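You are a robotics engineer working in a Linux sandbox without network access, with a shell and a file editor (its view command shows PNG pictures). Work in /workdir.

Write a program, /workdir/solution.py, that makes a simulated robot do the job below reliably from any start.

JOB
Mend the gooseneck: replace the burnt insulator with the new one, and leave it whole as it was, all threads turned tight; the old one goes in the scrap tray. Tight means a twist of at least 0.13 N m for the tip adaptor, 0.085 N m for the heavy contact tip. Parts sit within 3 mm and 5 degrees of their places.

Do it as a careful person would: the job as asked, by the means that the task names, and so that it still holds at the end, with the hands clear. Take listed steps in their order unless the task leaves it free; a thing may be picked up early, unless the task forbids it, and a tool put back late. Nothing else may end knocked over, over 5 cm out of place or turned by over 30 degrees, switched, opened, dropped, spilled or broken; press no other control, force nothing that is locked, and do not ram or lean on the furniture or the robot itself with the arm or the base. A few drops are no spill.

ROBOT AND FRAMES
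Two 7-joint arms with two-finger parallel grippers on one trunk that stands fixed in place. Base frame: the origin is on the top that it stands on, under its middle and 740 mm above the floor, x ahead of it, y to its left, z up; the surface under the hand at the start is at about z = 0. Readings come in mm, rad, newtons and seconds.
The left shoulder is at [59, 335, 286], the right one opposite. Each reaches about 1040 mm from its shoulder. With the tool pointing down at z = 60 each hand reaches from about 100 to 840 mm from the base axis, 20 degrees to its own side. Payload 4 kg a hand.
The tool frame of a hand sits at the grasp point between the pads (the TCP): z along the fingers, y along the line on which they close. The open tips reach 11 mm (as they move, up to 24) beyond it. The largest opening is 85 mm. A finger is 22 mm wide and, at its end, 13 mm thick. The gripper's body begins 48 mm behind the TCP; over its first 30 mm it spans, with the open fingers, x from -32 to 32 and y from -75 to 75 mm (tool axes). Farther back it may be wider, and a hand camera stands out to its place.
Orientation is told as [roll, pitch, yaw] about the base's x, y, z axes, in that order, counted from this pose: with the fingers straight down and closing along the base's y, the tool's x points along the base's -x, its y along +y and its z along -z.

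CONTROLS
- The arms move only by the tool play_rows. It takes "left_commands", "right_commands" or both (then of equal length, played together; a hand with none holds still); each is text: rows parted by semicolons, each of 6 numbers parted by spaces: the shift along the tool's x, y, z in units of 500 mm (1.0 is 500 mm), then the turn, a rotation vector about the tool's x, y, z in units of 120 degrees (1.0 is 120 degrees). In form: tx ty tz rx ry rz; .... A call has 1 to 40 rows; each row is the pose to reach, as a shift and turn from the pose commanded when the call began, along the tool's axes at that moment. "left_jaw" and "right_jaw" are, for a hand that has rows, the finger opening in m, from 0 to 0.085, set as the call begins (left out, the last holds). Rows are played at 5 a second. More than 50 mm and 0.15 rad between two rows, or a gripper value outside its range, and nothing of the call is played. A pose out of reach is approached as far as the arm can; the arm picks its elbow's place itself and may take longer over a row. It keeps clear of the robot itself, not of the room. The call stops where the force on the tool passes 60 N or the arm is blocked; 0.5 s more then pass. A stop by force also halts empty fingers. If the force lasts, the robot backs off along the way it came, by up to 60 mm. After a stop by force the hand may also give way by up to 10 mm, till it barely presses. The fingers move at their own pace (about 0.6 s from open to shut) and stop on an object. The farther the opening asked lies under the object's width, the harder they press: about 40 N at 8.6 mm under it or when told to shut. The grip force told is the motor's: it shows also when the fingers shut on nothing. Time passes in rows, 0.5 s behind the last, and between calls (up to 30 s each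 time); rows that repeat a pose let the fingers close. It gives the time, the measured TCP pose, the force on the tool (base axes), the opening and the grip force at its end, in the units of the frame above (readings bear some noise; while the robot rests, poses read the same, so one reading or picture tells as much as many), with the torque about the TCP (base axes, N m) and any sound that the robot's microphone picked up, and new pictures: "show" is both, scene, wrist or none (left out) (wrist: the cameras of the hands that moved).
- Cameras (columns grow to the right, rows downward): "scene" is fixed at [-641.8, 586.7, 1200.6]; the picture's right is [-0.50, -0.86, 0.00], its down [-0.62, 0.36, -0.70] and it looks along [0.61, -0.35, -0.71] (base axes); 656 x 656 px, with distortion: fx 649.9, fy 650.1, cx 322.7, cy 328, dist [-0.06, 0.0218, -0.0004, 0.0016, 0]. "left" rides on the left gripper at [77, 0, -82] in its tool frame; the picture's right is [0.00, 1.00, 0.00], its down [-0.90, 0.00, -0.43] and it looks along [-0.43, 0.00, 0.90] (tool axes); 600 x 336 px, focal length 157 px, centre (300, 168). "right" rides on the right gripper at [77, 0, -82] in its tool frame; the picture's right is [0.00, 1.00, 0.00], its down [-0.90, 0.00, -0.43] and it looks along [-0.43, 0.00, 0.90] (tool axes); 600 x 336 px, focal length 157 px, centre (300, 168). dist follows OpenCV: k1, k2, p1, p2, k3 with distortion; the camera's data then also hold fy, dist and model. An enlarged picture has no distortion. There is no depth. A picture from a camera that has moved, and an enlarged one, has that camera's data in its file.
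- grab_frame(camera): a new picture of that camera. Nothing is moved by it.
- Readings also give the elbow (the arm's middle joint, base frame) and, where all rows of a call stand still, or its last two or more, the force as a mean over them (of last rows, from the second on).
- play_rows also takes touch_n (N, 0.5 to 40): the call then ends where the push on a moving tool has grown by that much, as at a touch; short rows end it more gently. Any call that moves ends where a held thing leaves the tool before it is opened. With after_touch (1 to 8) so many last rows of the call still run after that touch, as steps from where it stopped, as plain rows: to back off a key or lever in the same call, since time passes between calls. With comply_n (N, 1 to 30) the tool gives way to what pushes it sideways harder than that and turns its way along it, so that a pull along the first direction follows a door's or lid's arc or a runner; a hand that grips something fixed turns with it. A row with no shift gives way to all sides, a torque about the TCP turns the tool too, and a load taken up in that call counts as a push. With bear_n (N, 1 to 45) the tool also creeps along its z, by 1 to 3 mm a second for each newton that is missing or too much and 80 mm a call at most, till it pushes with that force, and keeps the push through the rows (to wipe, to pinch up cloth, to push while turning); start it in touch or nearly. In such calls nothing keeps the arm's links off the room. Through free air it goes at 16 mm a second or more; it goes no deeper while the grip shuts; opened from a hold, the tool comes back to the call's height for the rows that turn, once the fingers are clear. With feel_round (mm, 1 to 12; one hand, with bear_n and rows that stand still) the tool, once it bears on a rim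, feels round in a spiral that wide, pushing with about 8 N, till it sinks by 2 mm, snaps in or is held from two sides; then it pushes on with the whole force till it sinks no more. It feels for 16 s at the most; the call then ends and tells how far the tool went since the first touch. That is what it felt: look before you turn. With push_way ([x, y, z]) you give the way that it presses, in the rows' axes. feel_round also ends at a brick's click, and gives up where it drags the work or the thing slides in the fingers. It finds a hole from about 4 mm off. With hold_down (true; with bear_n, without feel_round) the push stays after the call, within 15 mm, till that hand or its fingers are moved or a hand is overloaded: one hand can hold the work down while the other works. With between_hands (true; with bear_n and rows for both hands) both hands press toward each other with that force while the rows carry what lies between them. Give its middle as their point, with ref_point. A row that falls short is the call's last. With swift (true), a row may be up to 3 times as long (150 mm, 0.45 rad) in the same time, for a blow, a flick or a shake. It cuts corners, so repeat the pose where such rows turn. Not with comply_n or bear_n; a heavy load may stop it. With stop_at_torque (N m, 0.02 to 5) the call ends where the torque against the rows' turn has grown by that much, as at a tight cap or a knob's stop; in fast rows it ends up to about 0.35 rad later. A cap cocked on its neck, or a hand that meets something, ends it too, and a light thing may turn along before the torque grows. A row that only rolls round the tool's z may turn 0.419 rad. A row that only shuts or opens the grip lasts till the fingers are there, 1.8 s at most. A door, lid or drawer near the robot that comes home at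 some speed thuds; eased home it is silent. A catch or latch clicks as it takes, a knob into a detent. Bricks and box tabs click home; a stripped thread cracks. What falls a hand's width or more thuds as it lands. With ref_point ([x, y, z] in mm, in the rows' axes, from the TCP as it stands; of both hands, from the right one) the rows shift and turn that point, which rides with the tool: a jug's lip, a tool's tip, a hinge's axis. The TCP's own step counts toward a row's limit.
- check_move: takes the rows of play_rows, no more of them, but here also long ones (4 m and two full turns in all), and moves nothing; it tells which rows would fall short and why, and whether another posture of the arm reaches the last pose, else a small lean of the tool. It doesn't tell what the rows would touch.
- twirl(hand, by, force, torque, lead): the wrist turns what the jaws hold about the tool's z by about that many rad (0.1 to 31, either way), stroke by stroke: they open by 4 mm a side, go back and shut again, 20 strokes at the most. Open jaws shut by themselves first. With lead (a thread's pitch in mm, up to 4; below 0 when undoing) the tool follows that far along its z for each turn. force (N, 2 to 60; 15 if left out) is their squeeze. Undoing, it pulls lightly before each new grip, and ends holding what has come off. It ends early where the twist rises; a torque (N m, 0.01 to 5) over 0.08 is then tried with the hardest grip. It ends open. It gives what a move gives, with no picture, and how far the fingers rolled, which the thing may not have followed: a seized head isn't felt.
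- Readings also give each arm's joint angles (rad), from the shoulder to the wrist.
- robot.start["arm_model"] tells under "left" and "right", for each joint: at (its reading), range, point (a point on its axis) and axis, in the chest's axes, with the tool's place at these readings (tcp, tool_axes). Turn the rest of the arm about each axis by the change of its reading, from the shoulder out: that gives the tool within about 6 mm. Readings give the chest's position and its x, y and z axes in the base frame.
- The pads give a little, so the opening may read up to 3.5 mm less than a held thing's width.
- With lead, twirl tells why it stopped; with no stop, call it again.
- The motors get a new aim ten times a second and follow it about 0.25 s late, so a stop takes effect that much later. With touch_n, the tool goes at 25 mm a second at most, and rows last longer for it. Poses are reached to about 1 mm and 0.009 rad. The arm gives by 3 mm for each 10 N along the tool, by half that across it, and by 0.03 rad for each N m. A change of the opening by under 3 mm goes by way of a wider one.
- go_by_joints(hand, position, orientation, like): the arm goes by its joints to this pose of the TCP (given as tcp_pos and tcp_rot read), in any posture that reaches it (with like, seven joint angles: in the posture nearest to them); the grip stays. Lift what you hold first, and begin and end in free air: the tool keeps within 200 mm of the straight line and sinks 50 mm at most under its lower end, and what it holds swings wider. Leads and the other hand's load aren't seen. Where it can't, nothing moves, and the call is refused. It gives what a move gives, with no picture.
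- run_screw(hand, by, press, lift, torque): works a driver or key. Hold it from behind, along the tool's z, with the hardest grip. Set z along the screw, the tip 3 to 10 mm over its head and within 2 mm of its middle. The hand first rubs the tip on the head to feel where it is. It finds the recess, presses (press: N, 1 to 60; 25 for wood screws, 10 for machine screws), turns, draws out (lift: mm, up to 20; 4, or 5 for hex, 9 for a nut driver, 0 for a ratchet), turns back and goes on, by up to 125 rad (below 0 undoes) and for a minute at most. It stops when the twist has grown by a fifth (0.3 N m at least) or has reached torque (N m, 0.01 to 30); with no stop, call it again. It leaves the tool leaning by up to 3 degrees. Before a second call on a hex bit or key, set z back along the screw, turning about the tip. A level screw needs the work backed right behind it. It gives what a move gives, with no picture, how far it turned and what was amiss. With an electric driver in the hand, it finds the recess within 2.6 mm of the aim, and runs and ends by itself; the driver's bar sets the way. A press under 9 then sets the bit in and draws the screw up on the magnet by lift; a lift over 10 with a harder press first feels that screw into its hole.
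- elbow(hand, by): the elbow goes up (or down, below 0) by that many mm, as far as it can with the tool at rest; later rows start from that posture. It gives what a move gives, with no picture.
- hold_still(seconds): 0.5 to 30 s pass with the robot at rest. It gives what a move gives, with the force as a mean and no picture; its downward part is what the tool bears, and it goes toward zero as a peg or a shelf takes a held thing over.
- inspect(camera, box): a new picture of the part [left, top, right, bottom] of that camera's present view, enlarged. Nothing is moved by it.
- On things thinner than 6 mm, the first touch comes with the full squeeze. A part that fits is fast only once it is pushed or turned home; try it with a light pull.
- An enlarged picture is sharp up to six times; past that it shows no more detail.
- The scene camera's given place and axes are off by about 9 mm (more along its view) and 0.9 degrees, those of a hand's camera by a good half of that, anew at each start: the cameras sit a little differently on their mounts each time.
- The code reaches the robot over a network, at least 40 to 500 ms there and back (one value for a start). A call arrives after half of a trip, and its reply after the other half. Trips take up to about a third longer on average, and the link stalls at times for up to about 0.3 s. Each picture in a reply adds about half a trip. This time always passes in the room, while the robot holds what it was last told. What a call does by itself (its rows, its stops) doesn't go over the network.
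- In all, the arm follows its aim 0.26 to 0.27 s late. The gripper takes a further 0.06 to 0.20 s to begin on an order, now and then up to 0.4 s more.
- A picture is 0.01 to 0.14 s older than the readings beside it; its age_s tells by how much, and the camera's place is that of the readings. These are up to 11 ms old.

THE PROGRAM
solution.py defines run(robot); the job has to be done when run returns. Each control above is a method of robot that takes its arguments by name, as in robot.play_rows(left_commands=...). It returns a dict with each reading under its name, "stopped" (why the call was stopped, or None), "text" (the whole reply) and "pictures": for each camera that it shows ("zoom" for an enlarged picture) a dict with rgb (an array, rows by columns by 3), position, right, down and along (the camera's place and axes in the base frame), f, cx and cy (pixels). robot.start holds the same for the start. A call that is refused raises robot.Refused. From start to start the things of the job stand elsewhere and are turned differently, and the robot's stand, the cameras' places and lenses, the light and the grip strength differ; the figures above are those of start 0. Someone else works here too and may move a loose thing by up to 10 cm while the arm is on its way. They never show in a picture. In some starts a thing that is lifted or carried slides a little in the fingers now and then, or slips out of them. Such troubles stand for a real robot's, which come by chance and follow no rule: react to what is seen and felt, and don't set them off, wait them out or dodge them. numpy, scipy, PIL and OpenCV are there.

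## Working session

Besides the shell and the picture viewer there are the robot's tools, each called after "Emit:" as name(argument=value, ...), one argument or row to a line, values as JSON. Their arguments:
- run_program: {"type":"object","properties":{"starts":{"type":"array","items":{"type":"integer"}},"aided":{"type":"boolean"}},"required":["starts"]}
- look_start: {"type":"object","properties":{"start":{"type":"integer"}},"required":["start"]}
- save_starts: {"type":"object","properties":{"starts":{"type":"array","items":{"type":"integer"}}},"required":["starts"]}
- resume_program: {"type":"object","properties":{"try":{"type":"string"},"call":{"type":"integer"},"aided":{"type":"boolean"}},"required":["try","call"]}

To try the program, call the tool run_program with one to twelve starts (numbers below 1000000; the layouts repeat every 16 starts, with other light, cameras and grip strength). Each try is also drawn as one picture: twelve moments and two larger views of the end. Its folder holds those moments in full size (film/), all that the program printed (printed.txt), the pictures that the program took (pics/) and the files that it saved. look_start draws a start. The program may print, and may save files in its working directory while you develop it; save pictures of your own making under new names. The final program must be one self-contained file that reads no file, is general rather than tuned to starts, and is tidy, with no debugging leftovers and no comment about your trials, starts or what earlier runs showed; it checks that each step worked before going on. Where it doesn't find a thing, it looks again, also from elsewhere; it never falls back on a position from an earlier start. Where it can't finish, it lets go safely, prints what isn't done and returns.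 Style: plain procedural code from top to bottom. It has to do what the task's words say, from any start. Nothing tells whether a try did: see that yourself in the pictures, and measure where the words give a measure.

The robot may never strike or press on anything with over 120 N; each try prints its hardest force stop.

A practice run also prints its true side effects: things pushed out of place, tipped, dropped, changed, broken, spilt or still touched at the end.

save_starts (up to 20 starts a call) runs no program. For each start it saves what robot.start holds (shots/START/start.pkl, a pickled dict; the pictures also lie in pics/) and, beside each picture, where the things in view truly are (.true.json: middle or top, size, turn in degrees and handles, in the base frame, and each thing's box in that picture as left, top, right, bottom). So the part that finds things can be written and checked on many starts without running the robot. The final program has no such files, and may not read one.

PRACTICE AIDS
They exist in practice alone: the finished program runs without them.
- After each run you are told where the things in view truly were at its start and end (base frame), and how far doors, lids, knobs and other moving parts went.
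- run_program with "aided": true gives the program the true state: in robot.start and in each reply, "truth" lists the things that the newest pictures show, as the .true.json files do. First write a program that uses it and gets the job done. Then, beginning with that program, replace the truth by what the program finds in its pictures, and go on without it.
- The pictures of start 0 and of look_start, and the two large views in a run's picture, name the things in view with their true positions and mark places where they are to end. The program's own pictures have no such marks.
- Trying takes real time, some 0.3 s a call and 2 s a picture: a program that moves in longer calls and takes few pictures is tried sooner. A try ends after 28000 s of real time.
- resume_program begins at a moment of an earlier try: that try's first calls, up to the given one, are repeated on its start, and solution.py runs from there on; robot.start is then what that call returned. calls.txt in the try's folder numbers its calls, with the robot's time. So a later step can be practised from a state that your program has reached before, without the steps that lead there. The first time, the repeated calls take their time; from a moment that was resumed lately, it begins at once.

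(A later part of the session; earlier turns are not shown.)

```bash
cd /workdir && wc -l src/*.py && cat mk.sh && cat src/1_head.py
```

```text
  128 src/1_head.py
  286 src/2_see.py
  280 src/3_move.py
  590 src/4_job.py
 1284 total
#!/bin/sh
# mk.sh final | mk.sh dev [extra files]
cd /workdir
if [ "$1" = final ]; then cat src/*.py > solution.py; else shift; cat src/*.py dev/hooks.py "$@" > solution.py; fi
python3 -m py_compile solution.py && rm -rf __pycache__
"""Mends the gooseneck: swaps its burnt insulator for the new one.

One arm, the worker, takes off the nozzle and the spatter guard, unscrews the "head" (adaptor,
diffuser and contact tip in one piece), stands them on the bench, swaps the insulators and builds
all up again. The other arm helps with what lies out of the worker's reach.

Lengths are in mm, angles in rad. A pose of a hand is [x, y, z, yaw, pitch] of its TCP.
A place of a part is [x, y, z, heading, lean]: the middle of its foot and the way its axis points.
A site of a large thing is [x, y, yaw].
"""
import re
from types import SimpleNamespace

import cv2
import numpy as np
from scipy.optimize import least_squares
from scipy.spatial.transform import Rotation

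HANDS = ('left', 'right')
SHOULDER = {'left': np.array([60.0, 330.0, 286.0]), 'right': np.array([60.0, -330.0, 286.0])}
OUTWARD = {'left': 1, 'right': -1}
TURN = 2 * np.pi
HEX = TURN / 6
DOWN = np.diag([-1.0, 1.0, -1.0])
UP = np.array([0.0, 0.0, 1.0])
X, Y, Z, YAW, PITCH = np.eye(5)
ROLLS = np.arange(0.35, TURN - 0.3, 0.35)  # yaws that the wrist allows, from the arm's bearing

LEAD = 1.25  # of the adaptor's thread
THREAD = 4.5  # how far the head sinks as it is screwed in
SLIDE = 20  # how far a carried part is allowed for to hang lower than it was gripped
TIGHT = 0.19  # N m on the tip, which passes through both threads
SURE = 0.4  # the least likeness at which a part counts as seen on the gooseneck

# Ranges of log(red/green), log(blue/green) and log(brightness), counted from the bench's wood.
COLOURS = {
    'wood': ((-0.06, 0.07), (-0.14, 0.10), (-1.0, 0.6)),
    'plate': ((-0.30, -0.13), (0.26, 0.47), (-2.0, -0.45)),
    'blue': ((-0.80, -0.22), (0.50, 1.20), (-1.3, 0.4)),
    'yellow': ((-0.05, 0.22), (-1.60, -0.25), (-1.3, 0.7)),
    'white': ((-0.22, -0.05), (0.10, 0.36), (-0.4, 1.3)),
    'steel': ((-0.35, -0.02), (0.10, 0.50), (-0.6, 1.5)),
    'red': ((0.22, 1.60), (-0.05, 0.50), (-1.9, 0.6)),
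    'green': ((-0.90, -0.20), (-0.25, 0.19), (-1.7, 0.6)),
    'copper': ((0.15, 0.80), (-0.50, 0.08), (-1.5, 0.9)),
    'burnt': ((-0.10, 0.35), (-0.45, 0.40), (-2.5, -0.4)),
}

# shape: stretches (from height, radius, to height, radius, colour) along the axis; bore: radius
# of the opening on top; home: height of the foot on the gooseneck; draw: how far it is lifted to
# come off; grip: height of the TCP over the foot, and width: between the pads there; waist: the
# height at which it is gripped when it lies; sure: the least likeness at which it counts as seen
# on the bench.
PARTS = {
    'nozzle': SimpleNamespace(
        shape=[(0, 14, 62, 14, 'steel'), (62, 14, 80, 11.5, 'steel')],
        bore=9, home=125, draw=120, grip=48, width=27.7, waist=42, sure=0.33),
    'guard': SimpleNamespace(
        shape=[(0, 10.3, 14, 10.3, 'green')],
        bore=7.7, home=171, draw=50, grip=26.5, width=20.2, waist=7, sure=0.5),
    'head': SimpleNamespace(
        shape=[(12, 9, 23, 9, 'yellow'), (23, 9.2, 41, 9.2, 'white'),
               (41, 6.5, 58, 6.5, 'copper'), (58, 5.8, 72.5, 3.5, 'copper')],
        bore=0, home=130, draw=35, grip=69.5, width=12.5, waist=31, sure=0.4),
    'burnt insulator': SimpleNamespace(
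        shape=[(0, 10.5, 16, 10.5, 'burnt')],
        bore=0, home=125, draw=35, grip=26.5, width=20.7, waist=8, sure=0.5),
    'new insulator': SimpleNamespace(
        shape=[(0, 10.5, 16, 10.5, 'red')],
        bore=7.5, home=125, draw=35, grip=26.5, width=20.7, waist=8, sure=0.5),
}

CELL = 5
GRID = np.stack(np.meshgrid(np.arange(-400, 900, CELL), np.arange(-800, 800, CELL),
                            indexing='ij'), -1).astype(float)

S = SimpleNamespace()  # what is known of the robot and the bench; filled by begin()


class Setback(Exception):
    """A try that failed and may be made again."""


def unit(vectors):
    return vectors / (np.linalg.norm(vectors, axis=-1, keepdims=True) + 1e-9)


def toward(angle):
    return np.array([np.cos(angle), np.sin(angle), 0.0])


def apart(points, point):
    """Distance as seen from above."""
    return np.linalg.norm(points[..., :2] - point[:2], axis=-1)


def lattice(*ranges):
    """All combinations of the given values, one to a row."""
    return np.stack(np.meshgrid(*ranges, indexing='ij'), -1).reshape(-1, len(ranges)).astype(float)


def border(left, right, half_width, z, count=9):
    """Points round a rectangle."""
    return np.vstack([lattice(np.linspace(left, right, count), [-half_width, half_width], [z]),
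                      lattice([left, right], np.linspace(-half_width, half_width, count), [z])])


def placed(points, site):
    """Points given in the frame of a thing at that site, in the base frame."""
    return Rotation.from_euler('z', site[2]).apply(points) + [site[0], site[1], 0]


def within(points, site, left, right, half_width):
    """Whether the points lie over that rectangle of a thing."""
    offsets = points[..., :2] - site[:2]
    along, across = offsets @ toward(site[2])[:2], offsets @ toward(site[2] + np.pi / 2)[:2]
    return (left < along) & (along < right) & (np.abs(across) < half_width)


def other(hand):
    return HANDS[hand == 'left']


def call(name, **arguments):
    reply = getattr(S.robot, name)(**arguments)
    S.read.update(reply)
    return reply
```

```bash
cd /workdir && cat src/2_see.py
```

```text
# ---------------------------------------------------------------- pictures

def log_colour(rgb):
    level = np.log(cv2.GaussianBlur(rgb.astype(np.float32), (0, 0), 0.6) + 6)
    return np.dstack([level[..., 0] - level[..., 1], level[..., 2] - level[..., 1], level.mean(-1)])


def wood_colour(views):
    """The bench's colour as one camera sees it: the large, mildly warm share of its pictures."""
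    colours = np.concatenate([view.colour[::3, ::3].reshape(-1, 3) for view in views])
    warmth = colours[:, 0] - colours[:, 1]
    chosen = (warmth > 0.05) & (warmth < 0.6)
    for _ in range(4):
        if not chosen.any():
            raise Setback('the bench is not in sight')
        wood = np.median(colours[chosen], 0)
        chosen = np.abs(warmth - wood[0] + wood[1]) < 0.1
    return wood


def make_view(hand, picture):
    return SimpleNamespace(
        hand=hand, colour=log_colour(picture['rgb']), f=picture['f'],
        position=np.array(picture['position'], float),
        centre=np.array([picture['cx'], picture['cy']]) - 0.5,
        axes=np.column_stack([picture['right'], picture['down'], picture['along']]))


def look(hand):
    view = make_view(hand, call('grab_frame', camera=hand)['pictures'][hand])
    S.views.append(view)
    return view


def zoom(hand, point, size):
    """An enlarged view, about that many mm high, around the point."""
    first, (position, axes) = S.first_view[hand]
    now, now_axes = tool(hand)
    turn = now_axes @ axes.T
    view = SimpleNamespace(hand=hand, f=first.f, centre=first.centre, axes=turn @ first.axes,
                           position=now + turn @ (first.position - position))
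    whole = np.array(first.colour.shape[1::-1])
    share = np.clip(size * view.f / np.linalg.norm(point - view.position) / whole[1], 1 / 6, 0.9)
    half = np.round(whole * share / 2).astype(int)
    middle = np.clip(project(view, point), half, whole - half).astype(int)
    box = np.r_[middle - half, middle + half].tolist()
    return make_view(hand, call('inspect', camera=hand, box=box)['pictures']['zoom'])


def mask(view, colour):
    low, high = (np.array(COLOURS[colour]).T + S.wood[view.hand]).astype(float)
    return cv2.inRange(view.colour, low, high).astype(np.float32) / 255


def camera(view, mount=None):
    """Place and axes of a view's camera, with the error of its mount taken out."""
    mount = S.mount[view.hand] if mount is None else mount
    return view.position + view.axes @ mount[:3], view.axes @ Rotation.from_rotvec(mount[3:]).as_matrix()


def project(view, points, mount=None):
    position, axes = camera(view, mount)
    seen = (points - position) @ axes
    return seen[..., :2] / np.maximum(seen[..., 2:], 1e-2) * view.f + view.centre


def sample(image, pixels, border_mode=cv2.BORDER_CONSTANT):
    pixels = np.clip(pixels, -9, 9999).astype(np.float32)
    return cv2.remap(image, pixels[..., 0], pixels[..., 1], cv2.INTER_LINEAR, borderMode=border_mode)


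# ---------------------------------------------------------------- large things on the bench

def layer(views, colour, height):
    """For each cell at that height, the share of the views that show the colour there."""
    points = np.dstack([GRID, np.full(GRID.shape[:2], float(height))])
    hits, count = 0, 0
    for view in views:
        pixels = project(view, points)
        open_view = np.ones(view.colour.shape[:2], np.float32)
        open_view[200:] = 0  # the hand's own fingers
        hits += sample(mask(view, colour) * open_view, pixels)
        count += sample(open_view, pixels)
    return hits / (count + 0.3)


def match(views, pattern, yaws, least, near=None, reach=0):
    """The site at which a pattern of (colour, weight, points) fits best, if it scores enough."""
    pad = 60
    layers = {(colour, z): np.pad(layer(views, colour, z), pad)
              for colour, _, points in pattern for z in set(points[:, 2])}
    rows, columns = GRID.shape[:2]
    allowed = True if near is None else apart(GRID, near) < reach
    best, best_score = None, least
    for yaw in yaws:
        score = np.zeros((rows, columns), np.float32)
        for colour, weight, points in pattern:
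            shifts = np.round(placed(points, (0, 0, yaw))[:, :2] / CELL).astype(int) + pad
            for (i, j), z in zip(shifts, points[:, 2]):
                score += weight / len(points) * layers[colour, z][i:i + rows, j:j + columns]
        score *= allowed
        cell = np.unravel_index(np.argmax(score), score.shape)
        if score[cell] > best_score:
            best, best_score = np.r_[GRID[cell], yaw], score[cell]
    return best


def find_gooseneck(views, near=None):
    """Site of the nozzle's axis, found by the black plate and its blue block."""
    rim = border(-40, 114, 37, 10)
    pattern = [('plate', 0.3, rim), ('wood', -0.6, rim), ('wood', 0.3, border(-56, 130, 53, 0)),
               ('blue', 0.4, lattice([60, 70, 80], [-15, 0, 15], [35]))]
    yaws = np.arange(0, TURN, 0.05) if near is None else near[2] + np.arange(-0.2, 0.2, 0.01)
    return match(views, pattern, yaws, 0.35, near, 30)


def find_tray(views):
    pattern = [('yellow', 1.0, np.vstack([border(-54, 54, 39, 15), border(-25, 25, 15, 15)])),
               ('yellow', -1.0, border(-78, 78, 63, 15))]
    return match(views, pattern, np.arange(0, np.pi, 0.1), 0.35, S.neck, 650)


def tray_is_there(view):
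    """Whether the view shows the tray's floor, and no wood, where the tray is taken to be."""
    floor = placed(lattice(np.linspace(-45, 45, 7), np.linspace(-30, 30, 5), [4]), S.tray)
    yellow, wood = (sample(mask(view, colour), project(view, floor[None])).mean() for colour in ('yellow', 'wood'))
    return yellow > 0.4 and wood < 0.1


def on_sheet(across, rises):
    """Points on the leaflet's leaning sheet, counted from the middle of its lower edge."""
    grid = lattice(across, rises)
    return np.column_stack([grid[:, 0], 0.5 * grid[:, 1], grid[:, 1]])


def find_leaflet(views):
    """Site of the leaflet, which stands behind the gooseneck and faces the same way."""
    inside = on_sheet(np.linspace(-200, 200, 9), [10, 90, 170, 250])
    before = lattice(np.linspace(-200, 200, 9), [-12], [0])
    beside = on_sheet([-225, 225], [10, 90, 170])
    pattern = [('white', 0.6, inside), ('wood', -1.0, inside), ('wood', 0.3, before), ('wood', 0.1, beside)]
    return match(views, pattern, S.neck[2] + np.arange(-0.6, 0.6, 0.03), 0.3, S.neck, 480)


def mark_bare(views):
    """Notes the cells at which these views show the bare bench."""
    points = np.dstack([GRID, np.zeros(GRID.shape[:2])])
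    for view in views:
        wood = cv2.erode(mask(view, 'wood'), np.ones((3, 3)))
        S.bare |= sample(wood, project(view, points)) > 0.9


def find_wall():
    """The plane (normal, offset) at which the bare bench ends behind the gooseneck."""
    forward = toward(S.neck[2] - np.pi / 2)
    depths = GRID[S.bare] @ forward[:2]
    return forward, np.percentile(depths, 1) + 15


def floor_at(points):
    """Height of what a part would rest on there."""
    heights = 10.0 * within(points, S.neck, -48, 122, 45)
    return heights if S.tray is None else np.where(within(points, S.tray, -65, 65, 50), 4.0, heights)


# ---------------------------------------------------------------- the parts in pictures

def axis_of(places):
    heading, lean = places[..., 3], places[..., 4]
    return np.stack([np.sin(lean) * np.cos(heading), np.sin(lean) * np.sin(heading), np.cos(lean)], -1)


def length_of(name):
    return PARTS[name].shape[-1][2]


def radius_of(name):
    return max(stretch[1] for stretch in PARTS[name].shape)


def is_ring(name):
    return length_of(name) < 2 * radius_of(name)


def point_on(places, height):
    return places[..., :3] + height * axis_of(places)


def moved_along(places, distance):
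    return np.concatenate([point_on(places, distance), places[..., 3:]], -1)


def stands(place):
    return np.cos(place[4]) > 0.7


def on_neck(place):
    return place[2] > 100


def contour(name, standing):
    """Points on a part's outline: height, radius, angle from the camera's side, the outward
    direction (along the radius, along the axis) and the colour within."""
    part = PARTS[name]
    _, _, top, top_radius, top_colour = part.shape[-1]
    foot, foot_radius, _, _, foot_colour = part.shape[0]
    circle, half = np.arange(0, TURN, TURN / 20), np.linspace(-1.3, 1.3, 8)
    points = [(top, part.bore, a, -1, 0, top_colour) for a in circle if standing and part.bore]
    if standing and name == 'nozzle':  # its sides mirror the bench, only the rim shows
        return points + [(top, top_radius, a, 1, 0, top_colour) for a in circle]
    points += [(top - 0.3, top_radius - 0.3, np.pi + a, 1, 1, top_colour) for a in half]
    points += [(foot + 0.3, foot_radius - 0.3, a, 1, -1, foot_colour) for a in half]
    for low, low_radius, high, high_radius, colour in part.shape:
        for share in np.linspace(0.15, 0.85, 3 + int(high - low) // 12):
            height, radius = low + share * (high - low), low_radius + share * (high_radius - low_radius)
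            points += [(height, radius, a, 1, 0, colour) for a in (-np.pi / 2, np.pi / 2)]
    return points


def likeness(view, name, places, span):
    """From 0 to 1 for each place: how well the part's outline, looked at span mm to both
    sides, parts its own colour from another one."""
    points = contour(name, stands(places[0]))
    height, radius, angle, outward, onward = (np.array([p[k] for p in points])[:, None] for k in range(5))
    colours = np.array([p[5] for p in points])
    eye = camera(view)[0]
    reach = max(1.2, span * view.f / np.linalg.norm(point_on(places, length_of(name)).mean(0) - eye))
    image = cv2.GaussianBlur(view.colour, (0, 0), 0.45 * reach)
    masks = {colour: cv2.GaussianBlur(mask(view, colour), (0, 0), 0.45 * reach) for colour in set(colours)}
    scores = []
    for batch in np.array_split(places, len(places) // 4000 + 1):
        axis = axis_of(batch)[:, None]
        sight = eye - point_on(batch, length_of(name) / 2)[:, None]
        facing = (sight * axis).sum(-1, keepdims=True)
        near_side = unit(sight - facing * axis) * np.where(facing > 0, 1, -1)
        radial = np.cos(angle) * near_side + np.sin(angle) * np.cross(axis, near_side)
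        edge = batch[:, None, :3] + height * axis + radius * radial
        pixels = project(view, edge)
        normal = reach * unit(project(view, edge + 0.1 * (outward * radial + onward * axis)) - pixels)
        inner, outer = (sample(image, pixels + side * normal, cv2.BORDER_REPLICATE) for side in (-1, 1))
        step = np.tanh(np.linalg.norm(outer - inner, axis=-1) / 0.3)
        for colour, own in masks.items():
            step[:, colours == colour] *= sample(own, (pixels - normal)[:, colours == colour])
        scores.append(step.mean(1))
    return np.concatenate(scores)


def fit(view, name, places, span=1.0):
    """The best of these places, bettered in the ways in which the part can move, and its likeness."""
    moves = [Z] if on_neck(places[0]) else [X, Y] if stands(places[0]) else [X, Y, 0.06 * YAW]
    return refine(view, name, places, moves, span)


def refine(view, name, places, moves, span=1.0):
    steps = lattice(*[[-1, 0, 1]] * len(moves)) @ np.array(moves)
    middle = length_of(name) / 2
    for scale in (span, span, 1, 1, 0.5, 0.5, 0.25, 0.25, 0.12):
        scores = likeness(view, name, places, max(0.6, scale))
        best = places[np.argmax(scores)]
        places = moved_along(moved_along(best, middle) + scale * steps, -middle)
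    return best, scores.max()


def around(place, reach, step, turns=(0,)):
    """Places on a square about this one."""
    shifts = np.arange(-reach, reach + 0.01, step)
    return place + lattice(shifts, shifts, [0], turns, [0])


def calibrate(views, name, places):
    """Sets a camera's mount from views of one part, which each of them saw at a place of its
    own. Gives the part's true place and the largest misfit that is left."""
    top = length_of(name) * axis_of(places[0])
    pixels = [project(view, point_on(place, length_of(name))) for view, place in zip(views, places)]

    def misfit(guess):
        point = np.r_[guess[:2], places[0][2]] + top
        errors = [(project(view, point, guess[2:]) - pixel) / view.f * np.linalg.norm(point - view.position)
                  for view, pixel in zip(views, pixels)]
        return np.r_[np.ravel(errors), 0.2 * guess[2:5] / 3.5, 0.2 * guess[5:] / 0.006]

    result = least_squares(misfit, np.r_[places[0][:2], np.zeros(6)], x_scale=[1] * 5 + [0.005] * 3)
    S.mount[views[0].hand] = result.x[2:]
    return np.r_[result.x[:2], places[0][2:]], np.abs(result.fun[:-6]).max()
```

```bash
cd /workdir && cat src/3_move.py
```

```text
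# ---------------------------------------------------------------- moving an arm

def frame(pose):
    return Rotation.from_euler('ZY', pose[3:5]).as_matrix() @ DOWN


def tool(hand):
    """Measured place and axes of the TCP."""
    axes = Rotation.from_euler('xyz', S.read[hand + '_tcp_rot']).as_matrix() @ DOWN
    return np.array(S.read[hand + '_tcp_pos'], float), axes


def bearing(hand, point):
    return np.arctan2(point[1] - SHOULDER[hand][1], point[0] - SHOULDER[hand][0])


def pose_at(hand, point, yaw, pitch=0.0):
    """A pose whose yaw is wound as the wrist has to take it."""
    return np.r_[point[:3], bearing(hand, point) + (yaw - bearing(hand, point)) % TURN, pitch]


def take_measured_aim(hand):
    position, axes = tool(hand)
    yaw = np.arctan2(-axes[0, 1], axes[1, 1])
    S.aim[hand] = pose_at(hand, position, yaw, np.arctan2(-axes[:, 2] @ toward(yaw), -axes[2, 2]))
    S.axes[hand] = axes


def rows_along(start, way, step, turn=0.14):
    rows = []
    for end in way:
        change = end - start
        count = int(np.ceil(max(np.linalg.norm(change[:3]) / step, np.linalg.norm(change[3:]) / turn, 1e-9)))
        rows += [start + change * (index + 1) / count for index in range(count)]
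        start = end
    return rows


def commands(hand, rows):
    lines, last = [], np.zeros(3)
    for row in rows:
        turn = Rotation.from_matrix(S.axes[hand].T @ frame(row)).as_rotvec()
        if np.linalg.norm(turn - last) > np.pi:
            turn -= TURN * unit(turn)
        last = turn
        shift = (row[:3] - S.aim[hand][:3]) @ S.axes[hand]
        lines.append(' '.join('%.6f' % value for value in np.r_[shift / 500, turn / (TURN / 3)]))
    return {hand + '_commands': '; '.join(lines)}


def play(hand, way, step=40, jaw=None, **options):
    """Moves through these poses. Tells whether the move ended early."""
    if jaw is not None:
        options[hand + '_jaw'] = jaw / 1000
    rows = rows_along(S.aim[hand], way, step)
    for first in range(0, len(rows), 40):
        batch, start = rows[first:first + 40], S.aim[hand]
        reply = call('play_rows', **commands(hand, batch), **options)
        stopped, short = reply['stopped'] or '', 'out of reach' in reply['text']
        if "row's line" in reply['text']:
            line = batch[-1] - start
            share = (tool(hand)[0] - start[:3]) @ line[:3] / (line[:3] @ line[:3] + 1e-9)
            S.aim[hand] = start + share * line
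            S.axes[hand] = frame(S.aim[hand])
        elif stopped or short or 'bear_n' in options:
            take_measured_aim(hand)
        else:
            S.aim[hand], S.axes[hand] = batch[-1], frame(batch[-1])
            sag = tool(hand)[0][2] - batch[-1][2]
            settled = len(batch) > 1 and np.allclose(*batch[-2:]) and abs(reply[hand + '_force'][2]) < 3
            if settled and abs(sag) > 2.5:  # a push leaves the commanded pose deeper than it reads
                S.aim[hand] = batch[-1] + sag * Z
        if 'left the tool' in stopped and S.load[hand]:
            raise Setback('the %s slipped out of the fingers' % lose(hand))
        if 'limit' in stopped or 'blocked' in stopped:
            raise Setback('the %s arm was held up' % hand)
        if stopped or short:
            return True
    return False


def shift(hand, change, step=40, **options):
    return play(hand, [S.aim[hand] + change], step, **options)


def set_jaw(hand, width):
    """Gives the opening that the fingers come to."""
    play(hand, [S.aim[hand]], jaw=width)
    return S.read[hand + '_grip_width']


def first_short_row(hand, rows):
    """Index of the first of these poses that the arm would not get to, or None."""
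    text = call('check_move', **commands(hand, rows))['text']
    if 'every row is in reach' in text:
        return None
    row = re.search(r'row (\d+)', text)
    return int(row.group(1)) - 1 if row else 0


def lower(hand, goal, beyond, step):
    """Goes over the goal and straight down till something is touched. Gives the height left."""
    play(hand, [S.aim[hand] + (goal[:2] - tool(hand)[0][:2]) @ np.array([X, Y])] * 2)
    shift(hand, (goal[2] - beyond - S.aim[hand][2]) * Z, step, touch_n=3)
    return tool(hand)[0][2] - goal[2]


# ---------------------------------------------------------------- keeping clear

def balls(points, radius):
    return np.column_stack([points, np.full(len(points), radius)])


def obstacles(target=None):
    """What stands on the bench, as balls (x, y, z, radius), without what is right at the target."""
    plate = lattice(np.linspace(-42, 116, 14), np.linspace(-39, 39, 7), [7])
    block = lattice(np.linspace(36, 79, 5), np.linspace(-18, 18, 4), [34])
    neck = np.vstack([np.linspace([45, 0, 45], [0, 0, 95], 7), [[0, 0, 108]]])
    things = [balls(placed(plate, S.neck), 7), balls(placed(block, S.neck), 9), balls(placed(neck, S.neck), 17),
              balls(lattice([0], [0], np.arange(20, 400, 20)), 27)]  # the last is the robot's mast
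    if S.leaflet is not None:
        things.append(balls(placed(on_sheet(np.linspace(-215, 215, 19), np.linspace(5, 255, 12)), S.leaflet), 18))
    if S.tray is not None:
        things.append(balls(placed(border(-63, 63, 48, 21, 16), S.tray), 5))
    clutter = GRID[(cv2.dilate(S.bare.astype(np.uint8), np.ones((3, 3))) > 0) & ~S.bare]
    clutter = clutter[~within(clutter, S.neck, -63, 137, 60) & (apart(clutter, S.neck) < 700)]
    if S.tray is not None:
        clutter = clutter[~within(clutter, S.tray, -85, 85, 70)]
    things += [balls(np.column_stack([clutter, np.full(len(clutter), z)]), 3) for z in (12, 38)]
    for name, place in S.place.items():
        if target is None or apart(place, target) > 5:
            heights = np.linspace(radius_of(name) / 2, length_of(name) - radius_of(name) / 2, 6)
            things.append(balls(point_on(place, heights[:, None]), radius_of(name)))
    things = np.vstack(things)
    return things if target is None or not on_neck(target) else things[apart(things, target) > 20]


def room(hand, poses, jaw, things):
    """The least distance from the hand, at any of these poses, to the things, bench and wall."""
    half = jaw / 2
    boxes = [((-20, -half - 35, -48), (20, half + 35, -14)), ((-34, -70, -85), (34, 70, -48)),
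             ((-62, -46, -370), (45, 46, -70)), ((40, -22, -120), (108, 22, -72)),
             ((40, -50, -180), (103, 50, -140)), ((-11, -half - 14, -14), (11, half + 14, 24))]
    load = S.load[hand]
    if load:
        ends = np.array([load.foot, load.foot + length_of(load.name) * load.axis])
        girth = radius_of(load.name) * np.sqrt(np.maximum(1 - load.axis ** 2, 0))
        boxes.append((ends.min(0) - girth, ends.max(0) + girth + SLIDE * UP))
    middle, size = np.mean(boxes, 1), np.ptp(boxes, axis=1) / 2
    least = np.inf
    for pose in poses:
        axes = frame(pose)
        near = things[np.linalg.norm(things[:, :3] - pose[:3] + 140 * axes[:, 2], axis=1) < 300]
        outside = np.abs(((near[:, :3] - pose[:3]) @ axes)[:, None] - middle) - size
        gaps = np.linalg.norm(np.maximum(outside, 0), axis=-1) - near[:, 3:]
        least = min(least, gaps.min(initial=np.inf))
        for normal, offset in ((UP, 0), S.wall):
            gaps = pose[:3] @ normal - offset + middle @ (normal @ axes) - size @ np.abs(normal @ axes)
            least = min(least, gaps[:5].min())  # the fingertips may come down to the bench
    return least


def in_reach(hand, pose):
    wrist = pose[:3] - 309 * frame(pose)[:, 2]
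    roll = pose[3] - bearing(hand, wrist)
    return (250 < np.linalg.norm(wrist - SHOULDER[hand]) < 728 and apart(pose, SHOULDER[hand]) > 120
            and 0.3 < roll < TURN - 0.3)


def ranked(hand, poses, jaw, target=None):
    """Those of the poses that are in reach and have room above them, the handiest first."""
    things, rated = obstacles(target), []
    low, high = S.window if target is not None and on_neck(target) else (-np.inf, np.inf)
    for pose in poses:
        if in_reach(hand, pose) and low + 0.35 < pose[3] < high - 0.35:
            gap = room(hand, [pose + rise * Z for rise in (0, 20, 45)], jaw, things)
            if gap > 2:
                rated.append((0.4 * abs(pose[3] - S.aim[hand][3]) + 6 * abs(pose[4]) - 0.2 * min(gap, 15), pose))
    return [pose for _, pose in sorted(rated, key=lambda pair: pair[0])]


def swing(hand, start, end, bulge):
    """Poses from start to end on an arc round the arm's base, bulging sideways by that angle."""
    ends = np.array([[apart(pose, SHOULDER[hand]), bearing(hand, pose), *pose[2:]] for pose in (start, end)])
    arc = np.linspace(*ends, len(rows_along(start, [end], 33)) + 1 + round(20 * abs(bulge)))
    arc += bulge * np.sin(np.linspace(0, np.pi, len(arc)))[:, None] * [0, 1, 0, 1, 0]
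    return [np.r_[SHOULDER[hand][:2] + radius * toward(angle)[:2], rest] for radius, angle, *rest in arc]


def route(hand, goal, end, jaw, things):
    """A clear way to the end pose, from which the hand can go on to the goal, or None."""
    start, checks = S.aim[hand], 0
    for bulge in (0, 0.3, -0.3):
        for height in (0, 110, 160, 210, 260, 295, 330, 370):
            arc = swing(hand, *(pose + max(height - pose[2], 0) * Z for pose in (start, end)), bulge)
            if height and height <= min(start[2], end[2]) or room(hand, arc, jaw, things) < 15:
                continue
            rows = rows_along(start, arc + [end], 40)
            rows = rows[:-1:len(rows) // 38 + 1] + [end, goal]
            short, checks = first_short_row(hand, rows), checks + 1
            if short is None:
                return arc + [end, end]
            if short >= len(rows) - 2 or checks == 4:
                return None
            if checks % 2 == 0:
                break
    return None


def raise_elbow(hand):
    """Brings the elbow back on top, as it may meet the wall when it swings out sideways."""
    position, axes = tool(hand)
    line = unit(position - 309 * axes[:, 2] - SHOULDER[hand])
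    upper_arm = np.array(S.read[hand + '_elbow']) - SHOULDER[hand]
    out = upper_arm - (upper_arm @ line) * line
    missing = np.linalg.norm(out) * np.linalg.norm(line[:2]) - out[2]
    if abs(out @ unit(np.cross(line, UP))) > 70:
        call('elbow', hand=hand, by=float(missing))


def travel(hand, goals, above=0, jaw=None):
    raise_elbow(hand)
    things, width = obstacles(), max(jaw or 0, S.read[hand + '_grip_width'])
    for goal in goals[:20]:
        way = abs(goal[3] - S.aim[hand][3]) < 4.7 and route(hand, goal, goal + above * Z, width, things)
        if way:
            S.resting[hand] = False
            if not play(hand, way, jaw=jaw):
                return goal
    return None


def retreat(hand):
    """Brings a low hand high up and to half its reach, from where it gets on most easily."""
    angle = bearing(hand, S.aim[hand])
    poses = [np.r_[SHOULDER[hand][:2] + 420 * toward(angle + turn)[:2], 360, yaw + turn, 0]
             for turn in (0.3 * OUTWARD[hand], 0) for yaw in (angle + np.pi, S.aim[hand][3])]
    return S.aim[hand][2] < 340 and travel(hand, poses) is not None


def go(hand, goals, above=0, jaw=None):
    """Brings the hand, clear of all things, that far above the first of the goals that it can get
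    to. Gives that goal, or None."""
    if not goals:
        return None
    if not S.resting[other(hand)]:
        rest(other(hand))
    goal = travel(hand, goals, above, jaw)
    return travel(hand, goals, above, jaw) if goal is None and retreat(hand) else goal


def overhead(hand, point, height=290, roll=np.pi):
    """Poses high over the point, or as near to it as the arm gets, by preference at that roll."""
    angle = bearing(hand, point)
    radius = np.clip(apart(point, SHOULDER[hand]), 260, 650)
    spot = SHOULDER[hand][:2] + radius * toward(angle)[:2]
    return [np.r_[spot, height, angle + turn, 0] for turn in sorted(ROLLS, key=lambda turn: abs(turn - roll))]


def parking_pose(hand, turn, radius):
    angle = bearing(hand, S.neck) + OUTWARD[hand] * turn
    return np.r_[SHOULDER[hand][:2] + radius * toward(angle)[:2], 440, angle + np.pi, 0]


def rest(hand):
    """Draws the arm back out of the other one's way. The helper, whose base may be close to the
    gooseneck, goes on to lean away from it."""
    retreat(hand)
    poses = [parking_pose(hand, 1.5, 230), parking_pose(hand, 2.7, 420)]
    if hand == S.worker or room(hand, poses, 85, obstacles()) < 30:
        poses = [parking_pose(hand, 0, 230)]
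    for pose in poses:
        call('go_by_joints', hand=hand, position=pose[:3].tolist(),
             orientation=[0, 0, (pose[3] + np.pi) % TURN - np.pi],
             like=[OUTWARD[hand] * (np.pi - pose[3]), 0, 0, 1.4, 0, 1.76, 0])
    take_measured_aim(hand)
    S.resting[hand] = True
```

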